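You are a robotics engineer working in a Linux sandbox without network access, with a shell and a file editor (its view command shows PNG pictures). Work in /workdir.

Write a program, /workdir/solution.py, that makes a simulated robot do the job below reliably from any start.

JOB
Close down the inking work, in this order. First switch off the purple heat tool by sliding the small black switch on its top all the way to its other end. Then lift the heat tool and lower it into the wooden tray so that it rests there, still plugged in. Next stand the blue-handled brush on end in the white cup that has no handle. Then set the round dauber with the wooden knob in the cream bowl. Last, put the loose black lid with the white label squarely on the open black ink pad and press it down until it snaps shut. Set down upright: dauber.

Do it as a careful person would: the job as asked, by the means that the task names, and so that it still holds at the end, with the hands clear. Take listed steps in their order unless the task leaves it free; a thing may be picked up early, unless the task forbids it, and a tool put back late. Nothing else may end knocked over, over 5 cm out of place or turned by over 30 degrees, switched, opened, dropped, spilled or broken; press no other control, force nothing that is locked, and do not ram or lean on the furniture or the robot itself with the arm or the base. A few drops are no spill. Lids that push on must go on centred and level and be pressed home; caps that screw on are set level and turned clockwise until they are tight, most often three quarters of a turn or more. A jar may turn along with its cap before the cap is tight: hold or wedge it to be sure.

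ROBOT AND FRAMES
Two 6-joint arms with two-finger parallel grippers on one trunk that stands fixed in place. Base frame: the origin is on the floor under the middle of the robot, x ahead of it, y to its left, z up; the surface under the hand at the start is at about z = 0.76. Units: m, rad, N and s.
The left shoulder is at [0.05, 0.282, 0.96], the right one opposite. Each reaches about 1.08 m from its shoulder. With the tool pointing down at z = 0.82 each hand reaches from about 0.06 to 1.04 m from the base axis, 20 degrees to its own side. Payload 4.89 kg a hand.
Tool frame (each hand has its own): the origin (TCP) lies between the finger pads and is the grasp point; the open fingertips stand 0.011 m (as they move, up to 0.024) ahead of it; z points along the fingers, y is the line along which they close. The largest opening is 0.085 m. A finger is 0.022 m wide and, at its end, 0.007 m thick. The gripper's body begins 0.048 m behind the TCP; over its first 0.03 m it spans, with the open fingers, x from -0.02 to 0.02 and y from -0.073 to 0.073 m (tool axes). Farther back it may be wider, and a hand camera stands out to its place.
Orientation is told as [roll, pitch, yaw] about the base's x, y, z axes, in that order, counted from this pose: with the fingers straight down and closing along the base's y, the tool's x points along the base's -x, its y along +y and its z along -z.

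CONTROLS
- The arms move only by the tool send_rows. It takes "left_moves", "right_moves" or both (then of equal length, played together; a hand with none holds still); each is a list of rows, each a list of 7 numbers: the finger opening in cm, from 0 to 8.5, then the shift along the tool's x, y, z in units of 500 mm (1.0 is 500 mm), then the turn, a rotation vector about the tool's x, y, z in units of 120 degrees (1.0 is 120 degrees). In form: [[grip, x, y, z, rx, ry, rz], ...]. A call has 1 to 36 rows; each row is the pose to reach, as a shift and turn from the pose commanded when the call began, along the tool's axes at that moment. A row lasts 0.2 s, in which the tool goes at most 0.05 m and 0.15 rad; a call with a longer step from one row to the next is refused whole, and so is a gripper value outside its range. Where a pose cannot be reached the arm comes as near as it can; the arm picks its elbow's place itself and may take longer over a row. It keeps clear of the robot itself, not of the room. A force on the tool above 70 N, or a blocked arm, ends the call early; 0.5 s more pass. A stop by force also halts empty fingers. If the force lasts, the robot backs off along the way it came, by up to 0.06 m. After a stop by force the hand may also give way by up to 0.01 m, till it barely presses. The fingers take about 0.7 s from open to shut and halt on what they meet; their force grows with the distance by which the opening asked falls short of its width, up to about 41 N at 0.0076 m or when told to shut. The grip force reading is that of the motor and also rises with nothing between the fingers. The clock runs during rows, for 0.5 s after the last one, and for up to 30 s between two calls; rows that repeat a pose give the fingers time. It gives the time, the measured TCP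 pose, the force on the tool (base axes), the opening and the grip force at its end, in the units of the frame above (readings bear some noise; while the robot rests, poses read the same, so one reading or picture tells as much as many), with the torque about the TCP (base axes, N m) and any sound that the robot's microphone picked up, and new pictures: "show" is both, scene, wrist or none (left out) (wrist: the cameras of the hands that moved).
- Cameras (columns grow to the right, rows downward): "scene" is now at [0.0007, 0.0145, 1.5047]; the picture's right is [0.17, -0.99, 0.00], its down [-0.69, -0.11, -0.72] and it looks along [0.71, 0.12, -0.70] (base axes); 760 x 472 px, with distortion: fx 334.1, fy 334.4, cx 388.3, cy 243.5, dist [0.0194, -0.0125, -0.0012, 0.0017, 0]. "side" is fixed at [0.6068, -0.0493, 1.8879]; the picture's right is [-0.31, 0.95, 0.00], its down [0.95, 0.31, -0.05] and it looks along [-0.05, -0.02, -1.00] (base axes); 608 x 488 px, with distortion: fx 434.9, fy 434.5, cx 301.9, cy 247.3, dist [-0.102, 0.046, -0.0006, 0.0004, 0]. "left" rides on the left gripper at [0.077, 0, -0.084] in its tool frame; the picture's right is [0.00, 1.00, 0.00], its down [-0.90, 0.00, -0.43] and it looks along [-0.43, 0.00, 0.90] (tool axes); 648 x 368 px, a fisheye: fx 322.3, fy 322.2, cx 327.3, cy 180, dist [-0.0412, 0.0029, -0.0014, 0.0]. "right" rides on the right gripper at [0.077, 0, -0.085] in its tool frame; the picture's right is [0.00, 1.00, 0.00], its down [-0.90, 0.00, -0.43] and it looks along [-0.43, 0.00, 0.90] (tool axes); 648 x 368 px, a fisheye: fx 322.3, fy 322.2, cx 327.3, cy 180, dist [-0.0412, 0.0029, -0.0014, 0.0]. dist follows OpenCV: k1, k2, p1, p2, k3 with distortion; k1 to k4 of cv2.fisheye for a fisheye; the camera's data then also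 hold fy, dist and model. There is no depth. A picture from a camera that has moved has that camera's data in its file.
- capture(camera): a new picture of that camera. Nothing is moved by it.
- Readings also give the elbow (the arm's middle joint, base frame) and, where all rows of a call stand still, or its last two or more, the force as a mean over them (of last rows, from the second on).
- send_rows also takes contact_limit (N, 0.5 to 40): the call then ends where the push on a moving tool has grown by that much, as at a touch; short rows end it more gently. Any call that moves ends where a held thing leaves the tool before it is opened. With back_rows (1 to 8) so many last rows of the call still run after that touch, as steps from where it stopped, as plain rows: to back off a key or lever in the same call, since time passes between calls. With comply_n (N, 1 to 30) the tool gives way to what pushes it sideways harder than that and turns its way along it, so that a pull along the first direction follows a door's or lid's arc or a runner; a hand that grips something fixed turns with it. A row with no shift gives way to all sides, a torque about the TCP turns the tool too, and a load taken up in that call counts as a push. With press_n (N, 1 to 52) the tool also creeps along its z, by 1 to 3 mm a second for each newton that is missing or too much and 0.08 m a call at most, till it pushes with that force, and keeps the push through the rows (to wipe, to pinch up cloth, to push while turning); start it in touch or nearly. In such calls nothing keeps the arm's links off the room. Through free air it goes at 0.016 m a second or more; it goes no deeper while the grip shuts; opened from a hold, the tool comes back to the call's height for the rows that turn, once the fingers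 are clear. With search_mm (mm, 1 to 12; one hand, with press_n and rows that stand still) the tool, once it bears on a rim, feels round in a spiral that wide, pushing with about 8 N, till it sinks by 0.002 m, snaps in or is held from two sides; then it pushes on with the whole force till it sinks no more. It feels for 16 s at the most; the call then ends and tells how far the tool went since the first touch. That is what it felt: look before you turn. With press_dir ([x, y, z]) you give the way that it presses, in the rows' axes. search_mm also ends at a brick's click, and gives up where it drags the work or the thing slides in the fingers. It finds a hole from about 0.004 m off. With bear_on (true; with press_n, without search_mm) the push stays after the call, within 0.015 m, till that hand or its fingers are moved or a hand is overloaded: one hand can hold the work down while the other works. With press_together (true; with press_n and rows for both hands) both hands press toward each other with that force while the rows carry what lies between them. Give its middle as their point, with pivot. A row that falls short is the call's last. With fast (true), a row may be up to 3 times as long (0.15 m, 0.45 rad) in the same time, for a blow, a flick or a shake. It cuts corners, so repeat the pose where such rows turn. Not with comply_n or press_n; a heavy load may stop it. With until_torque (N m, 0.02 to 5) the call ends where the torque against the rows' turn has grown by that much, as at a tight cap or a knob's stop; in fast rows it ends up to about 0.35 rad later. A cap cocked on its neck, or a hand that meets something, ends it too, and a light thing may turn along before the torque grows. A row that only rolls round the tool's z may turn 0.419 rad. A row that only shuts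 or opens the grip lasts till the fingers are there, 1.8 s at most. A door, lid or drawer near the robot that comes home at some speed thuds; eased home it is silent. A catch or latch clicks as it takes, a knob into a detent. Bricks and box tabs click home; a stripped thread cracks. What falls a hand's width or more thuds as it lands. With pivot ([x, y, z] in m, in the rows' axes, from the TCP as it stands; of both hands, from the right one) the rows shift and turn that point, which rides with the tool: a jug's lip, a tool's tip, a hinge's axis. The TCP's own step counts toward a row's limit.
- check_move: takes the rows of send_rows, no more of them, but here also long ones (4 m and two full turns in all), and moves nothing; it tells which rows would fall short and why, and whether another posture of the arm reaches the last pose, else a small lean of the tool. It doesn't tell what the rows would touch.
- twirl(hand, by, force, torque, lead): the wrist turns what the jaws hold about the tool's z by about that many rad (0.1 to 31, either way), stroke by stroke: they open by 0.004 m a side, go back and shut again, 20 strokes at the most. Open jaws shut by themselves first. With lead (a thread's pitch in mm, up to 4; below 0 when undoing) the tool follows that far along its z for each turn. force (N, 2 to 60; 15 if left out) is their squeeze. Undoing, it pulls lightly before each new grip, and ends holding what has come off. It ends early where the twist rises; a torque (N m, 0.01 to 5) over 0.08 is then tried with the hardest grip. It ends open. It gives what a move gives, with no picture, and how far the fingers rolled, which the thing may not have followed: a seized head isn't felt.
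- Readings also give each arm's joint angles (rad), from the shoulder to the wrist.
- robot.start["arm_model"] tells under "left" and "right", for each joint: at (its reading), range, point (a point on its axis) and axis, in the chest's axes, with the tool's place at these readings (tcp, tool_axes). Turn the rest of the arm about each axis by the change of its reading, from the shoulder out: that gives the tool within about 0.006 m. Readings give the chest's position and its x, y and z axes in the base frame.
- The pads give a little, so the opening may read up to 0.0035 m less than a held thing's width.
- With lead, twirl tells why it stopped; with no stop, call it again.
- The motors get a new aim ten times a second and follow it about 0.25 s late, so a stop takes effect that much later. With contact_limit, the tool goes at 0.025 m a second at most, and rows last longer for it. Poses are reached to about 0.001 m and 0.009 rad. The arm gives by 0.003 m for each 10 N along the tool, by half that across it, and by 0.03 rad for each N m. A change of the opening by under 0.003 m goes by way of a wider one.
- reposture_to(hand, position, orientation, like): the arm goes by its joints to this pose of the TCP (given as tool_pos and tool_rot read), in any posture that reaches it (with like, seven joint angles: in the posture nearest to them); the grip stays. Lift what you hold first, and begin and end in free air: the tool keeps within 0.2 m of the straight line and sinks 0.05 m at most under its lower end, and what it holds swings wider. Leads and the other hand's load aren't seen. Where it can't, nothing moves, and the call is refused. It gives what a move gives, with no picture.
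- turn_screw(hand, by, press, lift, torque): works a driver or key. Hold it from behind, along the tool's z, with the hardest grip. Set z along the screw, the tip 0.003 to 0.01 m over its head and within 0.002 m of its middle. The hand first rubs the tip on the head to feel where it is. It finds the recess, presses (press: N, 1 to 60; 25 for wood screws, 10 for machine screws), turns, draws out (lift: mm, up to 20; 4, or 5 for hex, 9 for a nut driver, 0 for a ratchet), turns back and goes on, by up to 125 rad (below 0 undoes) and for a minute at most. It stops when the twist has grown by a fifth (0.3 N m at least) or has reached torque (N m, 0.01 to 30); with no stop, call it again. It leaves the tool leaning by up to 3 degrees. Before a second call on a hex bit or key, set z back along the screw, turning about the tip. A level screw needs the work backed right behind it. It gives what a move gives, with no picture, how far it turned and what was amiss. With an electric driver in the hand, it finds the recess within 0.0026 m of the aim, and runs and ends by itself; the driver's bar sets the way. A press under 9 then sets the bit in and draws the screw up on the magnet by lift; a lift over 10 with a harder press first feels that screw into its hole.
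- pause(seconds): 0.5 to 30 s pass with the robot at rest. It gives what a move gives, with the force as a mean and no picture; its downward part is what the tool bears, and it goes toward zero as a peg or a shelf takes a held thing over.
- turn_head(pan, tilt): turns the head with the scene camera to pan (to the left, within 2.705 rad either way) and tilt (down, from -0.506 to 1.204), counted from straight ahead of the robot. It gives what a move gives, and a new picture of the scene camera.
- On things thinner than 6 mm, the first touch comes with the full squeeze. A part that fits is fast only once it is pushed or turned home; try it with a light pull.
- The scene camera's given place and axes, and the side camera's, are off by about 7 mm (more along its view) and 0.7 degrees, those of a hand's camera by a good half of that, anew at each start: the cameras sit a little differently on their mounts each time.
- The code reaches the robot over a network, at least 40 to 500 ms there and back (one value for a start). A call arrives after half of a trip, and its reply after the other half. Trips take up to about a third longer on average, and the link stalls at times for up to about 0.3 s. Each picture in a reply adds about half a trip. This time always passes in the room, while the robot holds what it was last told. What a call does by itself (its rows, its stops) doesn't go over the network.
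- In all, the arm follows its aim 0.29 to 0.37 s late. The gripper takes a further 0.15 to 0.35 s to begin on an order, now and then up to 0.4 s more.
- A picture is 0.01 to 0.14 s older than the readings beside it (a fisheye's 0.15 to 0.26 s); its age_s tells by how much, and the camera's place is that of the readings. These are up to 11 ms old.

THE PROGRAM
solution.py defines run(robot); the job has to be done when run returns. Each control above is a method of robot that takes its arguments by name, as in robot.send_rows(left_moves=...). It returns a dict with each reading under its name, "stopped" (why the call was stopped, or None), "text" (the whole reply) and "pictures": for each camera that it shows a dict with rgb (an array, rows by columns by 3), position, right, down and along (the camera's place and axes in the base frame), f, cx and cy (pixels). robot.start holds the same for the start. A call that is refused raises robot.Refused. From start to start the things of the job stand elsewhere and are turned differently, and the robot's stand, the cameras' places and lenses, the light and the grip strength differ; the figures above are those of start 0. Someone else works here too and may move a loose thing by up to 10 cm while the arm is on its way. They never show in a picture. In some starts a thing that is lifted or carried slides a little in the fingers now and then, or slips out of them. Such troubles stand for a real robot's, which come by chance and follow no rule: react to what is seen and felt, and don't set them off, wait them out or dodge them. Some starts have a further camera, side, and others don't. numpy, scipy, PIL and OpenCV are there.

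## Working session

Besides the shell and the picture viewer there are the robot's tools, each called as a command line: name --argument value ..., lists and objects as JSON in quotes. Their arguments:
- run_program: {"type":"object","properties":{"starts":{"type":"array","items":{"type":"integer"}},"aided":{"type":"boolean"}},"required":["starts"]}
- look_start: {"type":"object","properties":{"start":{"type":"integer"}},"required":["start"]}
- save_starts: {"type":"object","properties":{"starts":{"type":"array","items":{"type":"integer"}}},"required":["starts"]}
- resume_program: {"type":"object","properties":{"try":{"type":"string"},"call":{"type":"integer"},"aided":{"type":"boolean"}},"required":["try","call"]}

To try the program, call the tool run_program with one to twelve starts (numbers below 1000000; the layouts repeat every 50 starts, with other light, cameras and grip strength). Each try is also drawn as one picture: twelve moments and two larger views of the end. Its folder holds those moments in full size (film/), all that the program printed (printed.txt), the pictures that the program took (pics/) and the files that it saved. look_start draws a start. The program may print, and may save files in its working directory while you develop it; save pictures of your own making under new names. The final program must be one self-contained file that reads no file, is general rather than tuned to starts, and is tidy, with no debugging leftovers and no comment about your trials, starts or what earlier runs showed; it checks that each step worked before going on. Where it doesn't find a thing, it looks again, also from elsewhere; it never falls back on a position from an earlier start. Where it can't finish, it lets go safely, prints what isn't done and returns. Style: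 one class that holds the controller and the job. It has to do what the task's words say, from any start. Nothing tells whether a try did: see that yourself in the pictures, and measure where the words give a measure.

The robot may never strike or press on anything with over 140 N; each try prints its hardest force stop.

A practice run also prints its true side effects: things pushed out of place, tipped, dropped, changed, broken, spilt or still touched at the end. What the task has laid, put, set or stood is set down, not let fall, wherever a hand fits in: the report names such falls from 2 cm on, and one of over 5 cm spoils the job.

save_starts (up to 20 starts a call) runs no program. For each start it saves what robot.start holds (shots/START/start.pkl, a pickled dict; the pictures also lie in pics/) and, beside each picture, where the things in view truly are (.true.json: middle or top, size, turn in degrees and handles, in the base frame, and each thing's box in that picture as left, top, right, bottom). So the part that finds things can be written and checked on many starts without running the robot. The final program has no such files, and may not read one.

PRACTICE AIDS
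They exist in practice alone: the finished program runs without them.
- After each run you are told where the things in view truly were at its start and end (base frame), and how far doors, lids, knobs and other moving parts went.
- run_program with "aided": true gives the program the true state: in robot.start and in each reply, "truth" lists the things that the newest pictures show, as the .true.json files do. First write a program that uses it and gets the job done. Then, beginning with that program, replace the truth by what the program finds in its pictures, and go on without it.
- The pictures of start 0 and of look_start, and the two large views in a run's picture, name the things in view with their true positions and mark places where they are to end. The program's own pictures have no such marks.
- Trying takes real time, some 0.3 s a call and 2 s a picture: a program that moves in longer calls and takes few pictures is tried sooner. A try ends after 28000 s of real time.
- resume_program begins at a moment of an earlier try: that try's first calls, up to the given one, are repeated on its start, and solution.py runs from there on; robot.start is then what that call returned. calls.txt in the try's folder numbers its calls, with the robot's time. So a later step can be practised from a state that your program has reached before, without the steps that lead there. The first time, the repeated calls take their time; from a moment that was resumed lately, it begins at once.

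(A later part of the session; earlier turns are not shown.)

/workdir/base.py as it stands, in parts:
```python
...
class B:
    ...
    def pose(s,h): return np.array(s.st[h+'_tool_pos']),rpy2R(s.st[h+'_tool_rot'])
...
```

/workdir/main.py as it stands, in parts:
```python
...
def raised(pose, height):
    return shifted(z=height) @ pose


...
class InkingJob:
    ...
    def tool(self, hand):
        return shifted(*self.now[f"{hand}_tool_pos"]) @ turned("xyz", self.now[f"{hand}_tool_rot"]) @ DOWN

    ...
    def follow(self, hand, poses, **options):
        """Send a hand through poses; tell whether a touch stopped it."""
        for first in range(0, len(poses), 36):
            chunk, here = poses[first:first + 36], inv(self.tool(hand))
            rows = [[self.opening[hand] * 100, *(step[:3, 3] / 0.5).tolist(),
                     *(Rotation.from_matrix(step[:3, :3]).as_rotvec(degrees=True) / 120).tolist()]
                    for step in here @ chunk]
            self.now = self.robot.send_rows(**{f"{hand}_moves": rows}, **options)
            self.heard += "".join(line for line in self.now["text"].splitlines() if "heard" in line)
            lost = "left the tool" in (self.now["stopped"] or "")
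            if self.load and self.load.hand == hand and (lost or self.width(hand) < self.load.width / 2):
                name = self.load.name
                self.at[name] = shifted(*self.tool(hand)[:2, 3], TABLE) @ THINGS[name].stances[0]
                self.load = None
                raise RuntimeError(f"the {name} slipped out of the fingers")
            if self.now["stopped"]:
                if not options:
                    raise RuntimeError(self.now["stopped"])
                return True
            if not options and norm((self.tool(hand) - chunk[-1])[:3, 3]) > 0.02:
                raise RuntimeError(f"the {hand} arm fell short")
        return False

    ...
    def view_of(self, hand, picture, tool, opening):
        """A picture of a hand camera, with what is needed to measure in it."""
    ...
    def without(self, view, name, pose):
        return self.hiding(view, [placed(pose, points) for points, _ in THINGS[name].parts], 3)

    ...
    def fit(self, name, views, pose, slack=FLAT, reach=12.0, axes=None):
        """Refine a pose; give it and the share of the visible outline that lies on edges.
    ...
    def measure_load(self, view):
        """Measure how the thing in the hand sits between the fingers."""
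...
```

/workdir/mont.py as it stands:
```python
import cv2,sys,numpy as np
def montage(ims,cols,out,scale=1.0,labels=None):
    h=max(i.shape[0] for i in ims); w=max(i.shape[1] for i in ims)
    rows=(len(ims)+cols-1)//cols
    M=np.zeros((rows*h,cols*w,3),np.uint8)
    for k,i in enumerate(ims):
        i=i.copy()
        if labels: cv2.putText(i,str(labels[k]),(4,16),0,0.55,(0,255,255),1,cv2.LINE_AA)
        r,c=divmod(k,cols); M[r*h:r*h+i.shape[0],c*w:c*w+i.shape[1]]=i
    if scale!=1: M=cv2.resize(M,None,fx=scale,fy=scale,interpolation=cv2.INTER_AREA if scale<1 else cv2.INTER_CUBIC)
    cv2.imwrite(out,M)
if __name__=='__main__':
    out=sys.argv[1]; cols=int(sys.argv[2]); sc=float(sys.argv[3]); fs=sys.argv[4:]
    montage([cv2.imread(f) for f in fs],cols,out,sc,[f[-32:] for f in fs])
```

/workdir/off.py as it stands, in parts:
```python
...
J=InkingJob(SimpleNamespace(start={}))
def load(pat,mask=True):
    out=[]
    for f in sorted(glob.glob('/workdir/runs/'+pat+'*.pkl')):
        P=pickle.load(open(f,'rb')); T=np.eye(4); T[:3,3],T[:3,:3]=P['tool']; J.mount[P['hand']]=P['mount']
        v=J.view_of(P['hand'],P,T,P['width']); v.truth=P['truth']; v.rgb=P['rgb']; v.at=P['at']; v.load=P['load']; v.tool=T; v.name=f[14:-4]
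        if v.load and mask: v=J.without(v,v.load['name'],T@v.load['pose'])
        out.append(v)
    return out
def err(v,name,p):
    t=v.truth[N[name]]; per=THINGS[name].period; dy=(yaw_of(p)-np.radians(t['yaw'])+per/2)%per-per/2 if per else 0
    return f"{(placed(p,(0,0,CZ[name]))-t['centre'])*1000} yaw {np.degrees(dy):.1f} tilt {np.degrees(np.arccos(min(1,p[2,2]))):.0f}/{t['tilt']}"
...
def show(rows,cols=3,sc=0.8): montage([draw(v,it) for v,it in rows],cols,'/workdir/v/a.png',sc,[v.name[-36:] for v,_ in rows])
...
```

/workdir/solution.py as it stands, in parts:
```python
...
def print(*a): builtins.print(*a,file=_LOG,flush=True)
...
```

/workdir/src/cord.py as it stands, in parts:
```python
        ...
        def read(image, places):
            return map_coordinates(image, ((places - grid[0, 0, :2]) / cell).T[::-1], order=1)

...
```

```bash
cd /workdir && for d in runs/048_start*; do echo == $d; sed -n '/STEP set_dauber/,$p' $d/log.txt | grep -E "SINK|touch|Trouble|best dauber|END (ink dauber|dye|black)|snap|bring track pad|load lid|look_at track pad|MOVED (dye|black)" | cut -c1-130; done
```

```text
== runs/048_start31
   SINK 39 0.0255
Trouble: the dauber slipped out of the fingers.
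Trouble: the dauber was not seen at its place.
Trouble: something is in the way.
Trouble: the dauber was not seen at its place.
   touch 2.6 True
   32 c125 is_in_bowl-look_at best dauber 0.84 err [1.2 0.6 0. ] 0.0 tilt 0
   33 c128 close_pad-look_at track pad True 0.9 err [ 0.5 -0.1 -0.5] -0.1 tilt 0
   37 c143 close_pad-bring load lid 0.91 err [ 1.1  0.2 -0.6] -0.1 tilt 1 w 68.7
   37 c143 close_pad-bring track pad True 0.89 err [ 0.5 -0.3 -0.5] -1.7 tilt 0
   38 c147 safely-close_pad load lid 0.88 err [ 0.2  0.1 -0.9] 0.4 tilt 0 w 68.7
   touch 0.6 True
   heard: snap
END ink dauber moved 368 turned 34 [0.505, 0.396, 0.802] 0 
== runs/048_start34
   SINK 16 0.0276
   touch 14.8 True
   17 c72 is_in_bowl-look_at best dauber 0.91 err [ 1.  -0.9  0. ] 0.0 tilt 0
   18 c75 close_pad-look_at track pad True 0.78 err [ 0.8 -1.  -0.5] 0.5 tilt 0
   22 c93 close_pad-bring load lid 0.92 err [-0.4 -1.  -1.1] -0.3 tilt 0 w 68.8
   22 c93 close_pad-bring track pad True 0.93 err [ 0.2 -1.2 -0.5] 1.0 tilt 0
   23 c97 safely-close_pad load lid 0.82 err [ 0.2 -0.9 -0.8] -0.2 tilt 0 w 68.8
   touch 0.5 True
   heard: snap
END ink dauber moved 378 turned 1 [0.586, 0.401, 0.802] 0 
== runs/048_start80
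   SINK 25 0.0251
   touch 23.2 True
   17 c73 is_in_bowl-look_at best dauber 0.65 err [ 1.1 -0.4  0. ] 0.0 tilt 0
   18 c76 close_pad-look_at track pad True 0.8 err [-0.1 -0.7 -0.5] 0.1 tilt 0
Trouble: the lid slipped out of the fingers.
   22 c94 close_pad-look_at track pad True 0.8 err [-0.7 -0.  -0.5] 1.6 tilt 0
Trouble: the lid was not seen at its place.
   27 c109 close_pad-look_at track pad True 0.82 err [ 0.2 -0.6 -0.5] 0.0 tilt 0
   31 c127 close_pad-bring load lid 0.95 err [ 0.5 -0.4 -0.7] 0.5 tilt 0 w 69.1
   31 c127 close_pad-bring track pad True 0.9 err [-0.9 -0.3 -0.5] -2.1 tilt 0
   32 c131 safely-close_pad load lid 0.89 err [ 0.4  0.1 -0.6] 0.1 tilt 0 w 69.1
   touch 3.6 True
   heard: snap
END ink dauber moved 289 turned 0 [0.535, 0.372, 0.802] 0 
== runs/048_start82
   SINK 18 0.0252
   touch 18.0 True
   17 c73 is_in_bowl-look_at best dauber 0.78 err [0.6 1.2 0. ] 0.0 tilt 0
   18 c76 close_pad-look_at track pad True 0.93 err [ 1.   0.8 -0.5] -0.2 tilt 0
   22 c94 close_pad-bring load lid 0.96 err [ 0.2  0.7 -0.8] -0.0 tilt 1 w 68.9
   22 c94 close_pad-bring track pad True 0.99 err [ 1.2  0.  -0.5] 0.3 tilt 0
   23 c98 safely-close_pad load lid 0.91 err [ 0.5 -0.2 -0.4] 0.4 tilt 0 w 68.9
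   touch 0.8 True
   heard: snap
END ink dauber moved 289 turned 0 [0.559, 0.285, 0.802] 0 
== runs/048_start83
   SINK 36 0.0251
   touch 35.0 True
   17 c72 is_in_bowl-look_at best dauber 0.67 err [0.7 0.4 0. ] 0.0 tilt 0
   18 c75 close_pad-look_at track pad True 0.78 err [ 0.3  0.8 -0.5] 1.1 tilt 0
   22 c93 close_pad-bring load lid 0.94 err [-0.3 -0.1 -1.5] -0.4 tilt 0 w 68.6
   22 c93 close_pad-bring track pad True 0.85 err [-0.2  0.4 -0.5] 0.5 tilt 0
   23 c97 safely-close_pad load lid 0.89 err [-0.1 -0.3 -1.6] -0.4 tilt 0 w 68.6
   touch -0.1 True
   heard: snap
END ink dauber moved 267 turned 0 [0.628, 0.372, 0.802] 0 
== runs/048_start84
   SINK 23 0.025
   touch 22.0 True
   17 c71 is_in_bowl-look_at best dauber 0.82 err [ 0.2 -1.3  0. ] 0.0 tilt 0
   18 c74 close_pad-look_at track pad True 0.78 err [-0.4 -0.8 -0.5] 1.1 tilt 0
   22 c92 close_pad-bring load lid 0.94 err [-0.1 -0.  -0.2] 0.4 tilt 0 w 69.1
   22 c92 close_pad-bring track pad True 1.0 err [-0.9 -0.9 -0.5] 0.6 tilt 0
   23 c96 safely-close_pad load lid 0.89 err [ 0.1 -0.6 -0.4] 0.5 tilt 0 w 69.1
   touch 0.9 True
   heard: snap
END ink dauber moved 378 turned 0 [0.586, 0.401, 0.802] 0 
```

```bash
cd /workdir && cp main.py solution.py && cp main.py main_v9.py && cat > t3.py <<'E'
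from off import *
import json
ref=load('048_start34/2[123]_',mask=False)+load('048_start34/18_',mask=False)
r=ref[1]; nominal=inv(r.tool)@r.given
def view(n,w):
    d=json.load(open(f'runs/045_start34/pics/{n}_left.json')); d['rgb']=cv2.imread(f'runs/045_start34/pics/{n}_left.png')[...,::-1].copy()
    d.setdefault('f',d.get('fx'))
    G=np.eye(4); G[:3]=np.transpose([d[k] for k in ('right','down','along','position')]); T=G@inv(nominal)
    v=J.view_of('left',d,T,w); v.tool=T; v.rgb=d['rgb']; v.name=str(n); v.truth=ref[3].truth; return v
rows=[]
pad=ref[3].at['pad']; v=view(218,0.043); pad,s=J.fit('pad',[v],pad); print(218,'pad',round(s,2),err(v,'pad',pad)); rows.append((v,[('pad',pad)]))
for a,b in ((238,242),(289,293)):
    J.load=SimpleNamespace(**ref[1].load)
    for n in (a,b):
        v=view(n,0.069); J.tool=lambda h,v=v:v.tool; J.measure_load(v); lid=v.tool@J.load.pose
        m=v
        for sunk in (0,0.008): m=J.without(m,'lid',raised(lid,-sunk))
        p,s=J.fit('pad',[m],pad); print(n,'pad',round(s,2),err(v,'pad',p),'| lid in hand',J.load.pose[:3,3]*1000,np.degrees(Rotation.from_matrix((J.load.pose@inv(ref[1].load['pose']))[:3,:3]).as_rotvec()),'lid-pad',(inv(pad)@lid)[:3,3]*1000)
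        rows.append((v,[('pad',p),('lid',lid)]))
show(rows[1:],2,1.0)
E
python3 t3.py; sed -n '/^18[0-9] /,/^21[5] /p' runs/045_start34/calls.txt | tr '\n' ';' | sed 's/send_rows//g'
```

```text
218 pad 0.76 [ 1.  -0.8 -0.5] yaw 0.3 tilt 0/0
238 pad 0.98 [-0.1 -1.3 -0.5] yaw 0.5 tilt 0/0 | lid in hand [ 0.5 -0.4 17.3] [ 0.  -0.5 -0.1] lid-pad [-31.5   1.8  61.1]
242 pad 0.0 [ 1.  -0.8 -0.5] yaw 0.3 tilt 0/0 | lid in hand [ 0.4 -0.4 17.3] [-0.2 -0.6 -0.1] lid-pad [ 0.9  1.5 27.9]
289 pad 0.95 [-1.   0.  -0.5] yaw -0.2 tilt 0/0 | lid in hand [ 0.  -0.4 16.8] [ 0.3  0.6 -0.1] lid-pad [-31.1   2.2  61.3]
293 pad 0.0 [ 1.  -0.8 -0.5] yaw 0.3 tilt 0/0 | lid in hand [-0.  -0.5 16.8] [ 0.3  0.5 -0. ] lid-pad [ 2.5  1.9 27.3]
180 365.2 s ;181 365.5 s capture;182 369.1 s ;183 370.5 s ;184 370.8 s capture;185 376.4 s ;186 377.8 s ;187 378.2 s capture;188 382.1 s ;189 383.5 s ;190 383.8 s capture;191 386.5 s ;192 387.8 s ;193 388.2 s capture;194 389.6 s ;195 390.8 s ;196 392.0 s ;197 394.4 s ;198 396.1 s ;199 397.3 s ;200 400.3 s ;201 401.7 s ;202 402.1 s capture;203 403.8 s ;204 406.2 s ;205 407.6 s ;206 408.1 s capture;207 409.4 s ;208 410.7 s ;209 411.9 s ;210 415.2 s ;211 417.9 s ;212 419.1 s ;213 421.1 s ;214 422.6 s ;215 424.8 s ;
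```

View /workdir/v/a.png

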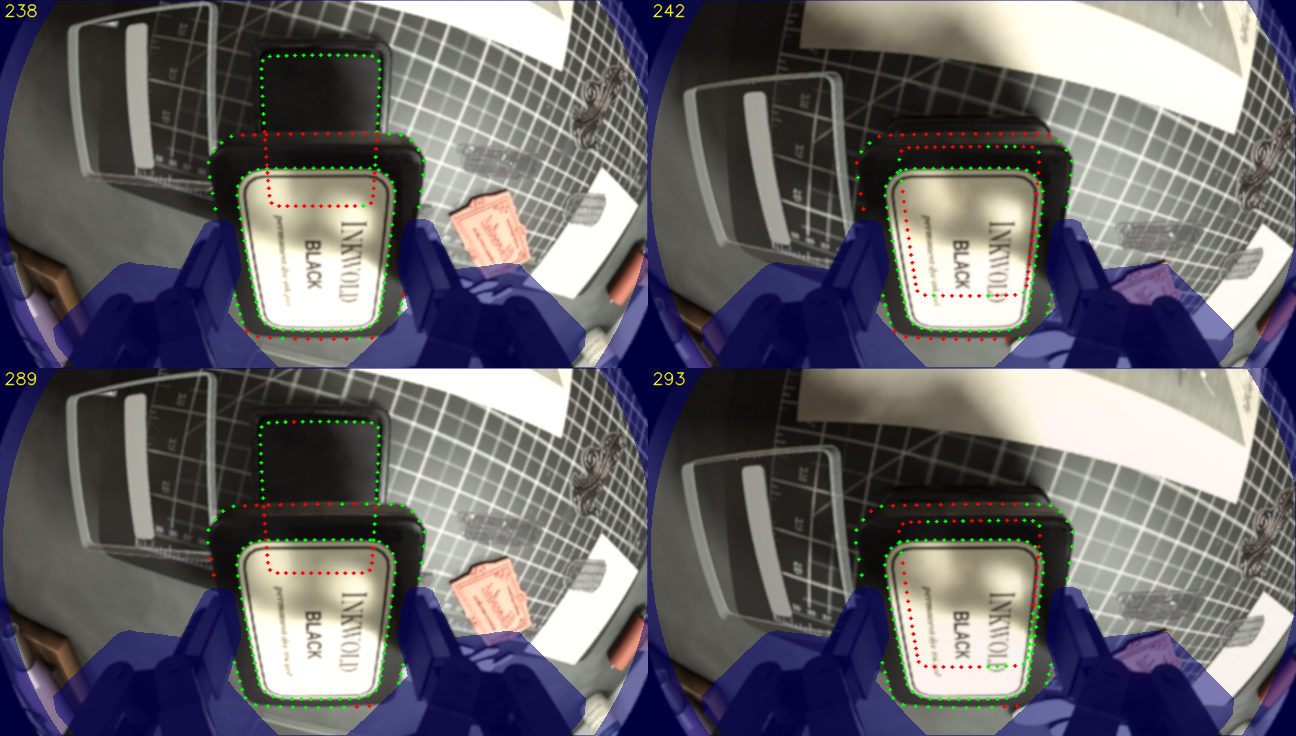

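```bash
cd /workdir && python3 - <<'E'
import glob,re,numpy as np
rows={}
for f in sorted(glob.glob('runs/0[2-4]*/log.txt')):
    txt=open(f).read()
    if 'SINK' in txt: continue
    for l in txt.splitlines():
        m=re.search(r' load (heat tool|brush|dauber|lid) .*err \[(.*?)\] (\S+) tilt (\d+) w (\S+)',l)
        if m: rows.setdefault(m[1],[]).append((np.linalg.norm(np.array(m[2].split(),float)),f[5:-8],l.strip()[:130]))
for n,r in rows.items():
    r.sort(reverse=True); print(n,len(r),'median',round(r[len(r)//2][0],1))
    for x in r[:7]: print('   ',x[1],x[2])
E
grep -h "slipped" runs/0[2-4]*/log.txt | sort | uniq -c
```

```text
dauber 162 median 4.4
    031_start206 43 c167 set_dauber-bring load dauber  err [-2.8  0.8 27.5] 0.0 tilt 3 w 25.2
    031_start206 44 c171 set_dauber-set_down load dauber  err [-2.1  0.7 26.9] 0.0 tilt 3 w 25.2
    040_start227 46 c197 set_down-set_down load dauber  err [ 1.2 -0.  18.8] 0.0 tilt 1 w 25.1
    040_start227 45 c193 set_dauber-bring load dauber  err [ 1.  -0.  18.6] 0.0 tilt 0 w 25.1
    025_start67 31 c119 set_dauber-bring load dauber  err [ 0.2 -0.1 18. ] 0.0 tilt 1 w 25.4
    025_start67 32 c123 set_dauber-set_down load dauber  err [-0.4  0.7 17.3] 0.0 tilt 1 w 25.4
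    040_start229 38 c169 set_dauber-bring load dauber  err [ 0.1  0.4 16.3] 0.0 tilt 0 w 27.9
lid 284 median 0.9
    026_start67 39 c172 safely-close_pad load lid 0.88 err [ 1.4 -3.5 -2.4] -0.0 tilt 0 w 68.7
    026_start67 30 c121 safely-close_pad load lid 0.89 err [ 1.5 -3.2 -1.9] -0.5 tilt 0 w 68.9
    020_start53 67 c249 safely-close_pad load lid 0.85 err [ 1.1 -2.3 -0.8] 0.4 tilt 0 w 69.2
    025_start56 51 c209 safely-close_pad load lid 0.96 err [ 1.1 -0.5 -2. ] -0.2 tilt 0 w 68.8
    025_start56 50 c205 close_pad-bring load lid 0.98 err [ 1.5 -0.7 -1.5] -0.2 tilt 3 w 68.8
    032_start220 46 c188 safely-close_pad load lid 0.9 err [ 0.7 -1.2 -1.5] 0.0 tilt 0 w 68.8
    031_start207 45 c181 close_pad-bring load lid 0.92 err [-0.3 -1.1 -1.6] -0.1 tilt 1 w 69.1
brush 113 median 1.0
    024_start70 27 c106 stand_brush-set_down load brush  err [-3.5 -1.8 -3.1] -2.2 tilt 78 w 10.9
    024_start70 26 c101 stand_brush-look_at load brush  err [-3.6 -1.2  0.5] -0.8 tilt 32 w 10.9
    031_start202 37 c144 stand_brush-set_down load brush  err [-2.6 -0.9 -1.5] -2.7 tilt 79 w 10.7
    040_start225 31 c136 stand_brush-look_at load brush  err [-0.2 -0.9 -2.9] -0.8 tilt 27 w 9.0
    032_start214 31 c118 stand_brush-look_at load brush  err [ 0.4 -0.6 -2.9] -0.0 tilt 24 w 9.5
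    032_start214 32 c123 stand_brush-set_down load brush  err [ 1.8 -1.2 -2. ] 1.5 tilt 72 w 9.5
    040_start225 32 c141 set_down-set_down load brush  err [-1.4 -2.  -1. ] -2.2 tilt 74 w 9.0
heat tool 150 median 1.4
    029_start109 71 c236 stow_tool-bring load heat tool  err [-29.1  34.6  -2.3] 179.5 tilt 84 w 50.7
    029_start109 72 c240 stow_tool-set_down load heat tool  err [-29.6  33.6  -2.2] -180.0 tilt 84 w 50.7
    029_start109 96 c323 stow_tool-bring load heat tool  err [4.1 6.9 3.8] 0.2 tilt 82 w 61.8
    032_start212 39 c145 stow_tool-set_down load heat tool  err [ 2.   7.  -4.2] -0.9 tilt 94 w 61.2
    029_start109 124 c420 stow_tool-bring load heat tool  err [ 5.3  6.1 -1.8] -0.4 tilt 91 w 60.7
    029_start109 125 c424 stow_tool-set_down load heat tool  err [ 4.8  6.4 -1.9] -0.0 tilt 91 w 60.7
    032_start212 38 c141 stow_tool-bring load heat tool  err [ 2.1  6.4 -4.2] -0.2 tilt 94 w 61.2
      5 Trouble: the brush slipped out of the fingers.
      1 Trouble: the dauber slipped out of the fingers.
      1 Trouble: the heat tool slipped out of the fingers.
      4 Trouble: the lid slipped out of the fingers.
```

```bash
cd /workdir && python3 - <<'E'
import glob,re,pickle,numpy as np
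out=[]
for f in sorted(glob.glob('runs/0[34]*/log.txt')):
    txt=open(f).read()
    if 'SINK' in txt: continue
    m=re.search(r'(\d+) c\d+ set_dauber-bring load dauber .*err \[(.*?)\] (\S+) tilt (\d+) w (\S+)',txt)
    if not m: continue
    n=int(m[1]); P=pickle.load(open(glob.glob(f[:-7]+f'{n-1:02d}_*.pkl')[0],'rb'))
    base=P['truth']['ink dauber']['centre'][2]-0.035; T=P['tool']
    e=np.array(m[2].split(),float)
    out.append(f"{f[14:-8]:>4} w {m[5]} sunk {e[2]:5.1f} tcp {1000*(T[0][2]-base):.1f} pitch {np.degrees(np.arccos(-T[1][2,2])):2.0f} est {1000*(P['at']['dauber'][2,3]-base):.1f}"+(' S' if 'slipped' in txt else ''))
for i in range(0,len(out),2): print('  |  '.join(o.ljust(55) for o in out[i:i+2]))
E
```

```text
 200 w 33.2 sunk   0.2 tcp 33.7 pitch  1 est -0.1        |   201 w 33.5 sunk  -0.9 tcp 33.2 pitch  0 est 0.0       
 202 w 27.7 sunk  15.8 tcp 34.0 pitch  1 est -0.1        |   203 w 33.6 sunk  -0.8 tcp 34.0 pitch  1 est 0.1       
 204 w 33.4 sunk  -0.0 tcp 34.6 pitch  0 est 1.1         |   205 w 33.5 sunk  -0.5 tcp 33.5 pitch  0 est 0.0       
 206 w 25.2 sunk  27.5 tcp 32.3 pitch  1 est -1.6 S      |   207 w 33.9 sunk  -0.9 tcp 34.4 pitch  0 est 0.0       
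 208 w 33.3 sunk  -1.0 tcp 33.7 pitch  1 est -0.0        |   209 w 33.5 sunk  -1.7 tcp 32.2 pitch  1 est -0.8      
 210 w 33.0 sunk  -0.4 tcp 32.9 pitch  1 est -0.1 S      |   211 w 33.5 sunk  -1.5 tcp 33.1 pitch  1 est -0.6      
 212 w 33.1 sunk  -0.1 tcp 32.8 pitch  0 est 0.0         |   213 w 33.5 sunk  -0.2 tcp 33.5 pitch  1 est -0.1      
 214 w 33.8 sunk  -0.4 tcp 33.4 pitch  0 est 0.0         |   215 w 33.6 sunk  -0.4 tcp 33.5 pitch  1 est -0.2      
 216 w 33.5 sunk  -1.2 tcp 32.7 pitch  1 est -0.5        |   217 w 33.1 sunk   0.6 tcp 33.6 pitch  1 est 0.7       
 218 w 33.6 sunk  -0.5 tcp 33.2 pitch  1 est -0.5        |   219 w 33.2 sunk   1.0 tcp 35.0 pitch  1 est 0.2 S     
 220 w 33.3 sunk  -0.6 tcp 34.1 pitch  0 est 0.6         |   221 w 33.2 sunk  -1.4 tcp 31.5 pitch  2 est -0.4      
 222 w 33.9 sunk  -2.0 tcp 31.9 pitch  0 est -1.2        |   223 w 33.8 sunk  -1.2 tcp 32.4 pitch  2 est -0.5      
 224 w 26.0 sunk  11.6 tcp 33.2 pitch  2 est -0.0 S      |   225 w 33.6 sunk  -0.9 tcp 33.8 pitch  1 est 0.1       
 226 w 33.5 sunk  -0.1 tcp 33.5 pitch  1 est 0.5         |   227 w 25.1 sunk  18.6 tcp 33.5 pitch  1 est -0.4 S    
 228 w 33.2 sunk  -0.8 tcp 34.1 pitch  1 est 0.1         |   229 w 27.9 sunk  16.3 tcp 33.0 pitch  0 est 0.0       
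 362 w 33.6 sunk  -0.0 tcp 34.4 pitch  0 est 0.0         |   369 w 33.2 sunk  -0.2 tcp 34.6 pitch  0 est 0.0       
```

```bash
cd /workdir && cp main.py solution.py && awk 'length>120' solution.py; cmp main.py solution.py
```

```text
(no output)
```

run_program --starts '[35,36,37,38,39]'

```text
start 35: the program ran to its end; ended at 434 s after 227 calls; force stops 0; side effects: none; picture: runs/049_start35/film.png
truly, at the start (base frame, m): heat tool switch middle [0.772, -0.349, 0.82], slid to 0.012 (shut 0.0, open 0.012); heat tool middle [0.772, -0.35, 0.788], turned 87.0 degrees; tray for finished cards middle [0.54, -0.168, 0.772], turned 76.0 degrees; wash brush middle [0.549, 0.299, 0.765], turned 0.0 degrees; rinsing cup middle [0.581, 0.033, 0.8], turned 123.0 degrees; ink dauber middle [0.81, 0.191, 0.814], turned -90.0 degrees; dye bowl middle [0.594, 0.459, 0.782], turned -64.0 degrees; black ink pad middle [0.81, 0.191, 0.771], turned -74.0 degrees; white tag middle [0.69, -0.26, 0.76], turned -96.0 degrees; kraft backing card middle [0.685, -0.4, 0.76], turned -86.0 degrees; square acrylic block middle [0.702, 0.178, 0.77], turned -77.0 degrees; heat tool cord middle [0.681, -0.414, 0.765]; long lettering stamp middle [0.702, 0.178, 0.764], turned 103.0 degrees; ink pad lid middle [0.72, -0.04, 0.766], turned -90.0 degrees; heat tool plug middle [0.845, -0.473, 0.835], turned 180.0 degrees; wooden stamp middle [0.9, -0.145, 0.772], turned -10.0 degrees
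truly, at the end (base frame, m): heat tool switch middle [0.54, -0.172, 0.827], slid to 0.0 (shut 0.0, open 0.012); heat tool middle [0.543, -0.16, 0.795], turned -103.0 degrees; tray for finished cards middle [0.54, -0.168, 0.772], turned 76.0 degrees; wash brush middle [0.593, 0.054, 0.839], turned 59.0 degrees; rinsing cup middle [0.581, 0.033, 0.8], turned 123.0 degrees; ink dauber middle [0.593, 0.459, 0.802], turned -45.0 degrees; dye bowl middle [0.594, 0.459, 0.782], turned -64.0 degrees; black ink pad middle [0.81, 0.191, 0.771], turned -74.0 degrees; heat tool cord middle [0.571, -0.437, 0.77]
truly, parts that move: heat tool switch slides from 0 (shut) to 12 (open) mm: 12 at the start, -0 to 12 on the way, 0 at the end

start 36: the program ran to its end; ended at 427 s after 228 calls; force stops 0; side effects: none; picture: runs/049_start36/film.png
truly, at the start (base frame, m): heat tool switch middle [0.728, -0.293, 0.82], slid to 0.012 (shut 0.0, open 0.012); heat tool middle [0.728, -0.292, 0.788], turned -92.0 degrees; tray for finished cards middle [0.481, -0.25, 0.772], turned 19.0 degrees; wash brush middle [0.379, -0.016, 0.765], turned -57.0 degrees; rinsing cup middle [0.538, -0.078, 0.8], turned -137.0 degrees; ink dauber middle [0.76, 0.141, 0.814], turned -90.0 degrees; dye bowl middle [0.388, 0.219, 0.782], turned -79.0 degrees; black ink pad middle [0.76, 0.141, 0.771], turned -74.0 degrees; white tag middle [0.64, -0.31, 0.76], turned -96.0 degrees; kraft backing card middle [0.635, -0.45, 0.76], turned -86.0 degrees; heat tool plug middle [0.795, -0.523, 0.835], turned 180.0 degrees; square acrylic block middle [0.652, 0.128, 0.77], turned -77.0 degrees; long lettering stamp middle [0.652, 0.128, 0.764], turned 103.0 degrees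; heat tool cord middle [0.554, -0.496, 0.765]; ink pad lid middle [0.67, -0.09, 0.766], turned -90.0 degrees; task lamp plug middle [0.905, -0.523, 0.835], turned 180.0 degrees
truly, at the end (base frame, m): heat tool switch middle [0.476, -0.247, 0.827], slid to 0.0 (shut 0.0, open 0.012); heat tool middle [0.489, -0.245, 0.795], turned -161.0 degrees; tray for finished cards middle [0.482, -0.25, 0.772], turned 19.0 degrees; wash brush middle [0.533, -0.102, 0.839], turned -100.0 degrees; rinsing cup middle [0.538, -0.078, 0.8], turned -137.0 degrees; ink dauber middle [0.389, 0.219, 0.802], turned -90.0 degrees; dye bowl middle [0.388, 0.219, 0.782], turned -79.0 degrees; black ink pad middle [0.761, 0.14, 0.771], turned -74.0 degrees; heat tool cord middle [0.458, -0.486, 0.769]; kraft backing card middle [0.635, -0.45, 0.76], turned -86.0 degrees
truly, parts that move: heat tool switch slides from 0 (shut) to 12 (open) mm: 12 at the start, -0 to 12 on the way, 0 at the end

start 37: the program ran to its end; ended at 393 s after 242 calls; force stops 0; side effects: none; picture: runs/049_start37/film.png
truly, at the start (base frame, m): heat tool switch middle [0.712, -0.265, 0.82], slid to 0.012 (shut 0.0, open 0.012); heat tool middle [0.711, -0.264, 0.788], turned -68.0 degrees; tray for finished cards middle [0.45, -0.219, 0.772], turned 177.0 degrees; wash brush middle [0.587, 0.052, 0.765], turned -14.0 degrees; rinsing cup middle [0.541, -0.05, 0.8], turned 157.0 degrees; ink dauber middle [0.76, 0.191, 0.814], turned -90.0 degrees; dye bowl middle [0.368, 0.12, 0.782], turned 89.0 degrees; black ink pad middle [0.76, 0.191, 0.771], turned -74.0 degrees; white tag middle [0.64, -0.26, 0.76], turned -96.0 degrees; heat tool plug middle [0.795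, -0.473, 0.835], turned 180.0 degrees; kraft backing card middle [0.635, -0.4, 0.76], turned -86.0 degrees; square acrylic block middle [0.652, 0.178, 0.77], turned -77.0 degrees; long lettering stamp middle [0.652, 0.178, 0.764], turned 103.0 degrees; heat tool cord middle [0.564, -0.446, 0.765]; pink ledger card middle [0.716, 0.383, 0.763], turned -82.0 degrees; task lamp plug middle [0.905, -0.473, 0.835], turned 180.0 degrees
truly, at the end (base frame, m): heat tool switch middle [0.445, -0.219, 0.827], slid to 0.0 (shut 0.0, open 0.012); heat tool middle [0.458, -0.222, 0.795], turned 178.0 degrees; tray for finished cards middle [0.451, -0.219, 0.772], turned 177.0 degrees; wash brush middle [0.534, -0.078, 0.849], turned -106.0 degrees; rinsing cup middle [0.541, -0.05, 0.8], turned 157.0 degrees; ink dauber middle [0.368, 0.121, 0.802], turned -90.0 degrees; dye bowl middle [0.368, 0.12, 0.782], turned 89.0 degrees; black ink pad middle [0.76, 0.19, 0.771], turned -73.0 degrees; heat tool cord middle [0.427, -0.38, 0.76]; kraft backing card middle [0.635, -0.4, 0.76], turned -86.0 degrees
truly, parts that move: heat tool switch slides from 0 (shut) to 12 (open) mm: 12 at the start, -0 to 12 on the way, 0 at the end
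Trouble: the brush was not seen at its place.

start 38: the program ran to its end; ended at 516 s after 277 calls; force stops 0; side effects: none; picture: runs/049_start38/film.png
truly, at the start (base frame, m): heat tool switch middle [0.811, -0.221, 0.82], slid to 0.012 (shut 0.0, open 0.012); heat tool middle [0.812, -0.221, 0.788], turned 178.0 degrees; tray for finished cards middle [0.571, -0.195, 0.773], turned -4.0 degrees; wash brush middle [0.435, 0.057, 0.765], turned 112.0 degrees; rinsing cup middle [0.577, -0.059, 0.8], turned -171.0 degrees; ink dauber middle [0.809, 0.191, 0.814], turned -90.0 degrees; dye bowl middle [0.531, 0.302, 0.782], turned 125.0 degrees; black ink pad middle [0.809, 0.191, 0.771], turned -74.0 degrees; square acrylic block middle [0.702, 0.179, 0.77], turned -77.0 degrees; long lettering stamp middle [0.702, 0.179, 0.764], turned 103.0 degrees; ink pad lid middle [0.72, -0.04, 0.766], turned -90.0 degrees; pink ledger card middle [0.765, 0.383, 0.763], turned -82.0 degrees; small monogram stamp middle [0.878, 0.151, 0.764], turned -106.0 degrees; heat tool cord middle [0.583, -0.415, 0.765]; grey pear stamp middle [0.89, 0.105, 0.765], turned -90.0 degrees
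truly, at the end (base frame, m): heat tool switch middle [0.568, -0.193, 0.828], slid to 0.0 (shut 0.0, open 0.012); heat tool middle [0.581, -0.194, 0.796], turned 177.0 degrees; tray for finished cards middle [0.571, -0.195, 0.773], turned -4.0 degrees; wash brush middle [0.575, -0.088, 0.848], turned -89.0 degrees; rinsing cup middle [0.577, -0.059, 0.8], turned -171.0 degrees; ink dauber middle [0.53, 0.302, 0.802], turned -92.0 degrees; dye bowl middle [0.531, 0.302, 0.782], turned 125.0 degrees; black ink pad middle [0.81, 0.191, 0.771], turned -73.0 degrees; heat tool cord middle [0.512, -0.431, 0.766]
truly, parts that move: heat tool switch slides from 0 (shut) to 12 (open) mm: 12 at the start, -0 to 12 on the way, 0 at the end
Trouble: the heat tool slipped out of the fingers.
Trouble: the heat tool was not seen at its place.

start 39: the program ran to its end; ended at 384 s after 233 calls; force stops 0; side effects: none; picture: runs/049_start39/film.png
truly, at the start (base frame, m): heat tool switch middle [0.752, -0.222, 0.82], slid to 0.012 (shut 0.0, open 0.012); heat tool middle [0.751, -0.223, 0.788], turned 73.0 degrees; tray for finished cards middle [0.58, -0.13, 0.772], turned -90.0 degrees; wash brush middle [0.431, 0.21, 0.765], turned 38.0 degrees; rinsing cup middle [0.436, 0.008, 0.8], turned -8.0 degrees; ink dauber middle [0.81, 0.241, 0.814], turned -90.0 degrees; dye bowl middle [0.569, 0.472, 0.782], turned -159.0 degrees; black ink pad middle [0.81, 0.241, 0.771], turned -74.0 degrees; white tag middle [0.69, -0.21, 0.76], turned -96.0 degrees; heat tool cord middle [0.668, -0.33, 0.765]; kraft backing card middle [0.685, -0.35, 0.76], turned -86.0 degrees; heat tool plug middle [0.845, -0.423, 0.835], turned 180.0 degrees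; ink pad lid middle [0.72, 0.01, 0.766], turned -90.0 degrees; square acrylic block middle [0.702, 0.228, 0.77], turned -77.0 degrees; wooden stamp middle [0.9, -0.095, 0.772], turned -10.0 degrees; long lettering stamp middle [0.702, 0.228, 0.764], turned 103.0 degrees
truly, at the end (base frame, m): heat tool switch middle [0.58, -0.133, 0.828], slid to 0.0 (shut 0.0, open 0.012); heat tool middle [0.58, -0.12, 0.795], turned -90.0 degrees; tray for finished cards middle [0.58, -0.13, 0.772], turned -90.0 degrees; wash brush middle [0.461, -0.008, 0.848], turned -33.0 degrees; rinsing cup middle [0.436, 0.008, 0.8], turned -8.0 degrees; ink dauber middle [0.568, 0.471, 0.802], turned -91.0 degrees; dye bowl middle [0.569, 0.472, 0.782], turned -159.0 degrees; black ink pad middle [0.81, 0.242, 0.771], turned -73.0 degrees; heat tool cord middle [0.557, -0.378, 0.768]
truly, parts that move: heat tool switch slides from 0 (shut) to 12 (open) mm: 12 at the start, -0 to 12 on the way, 0 at the end
```

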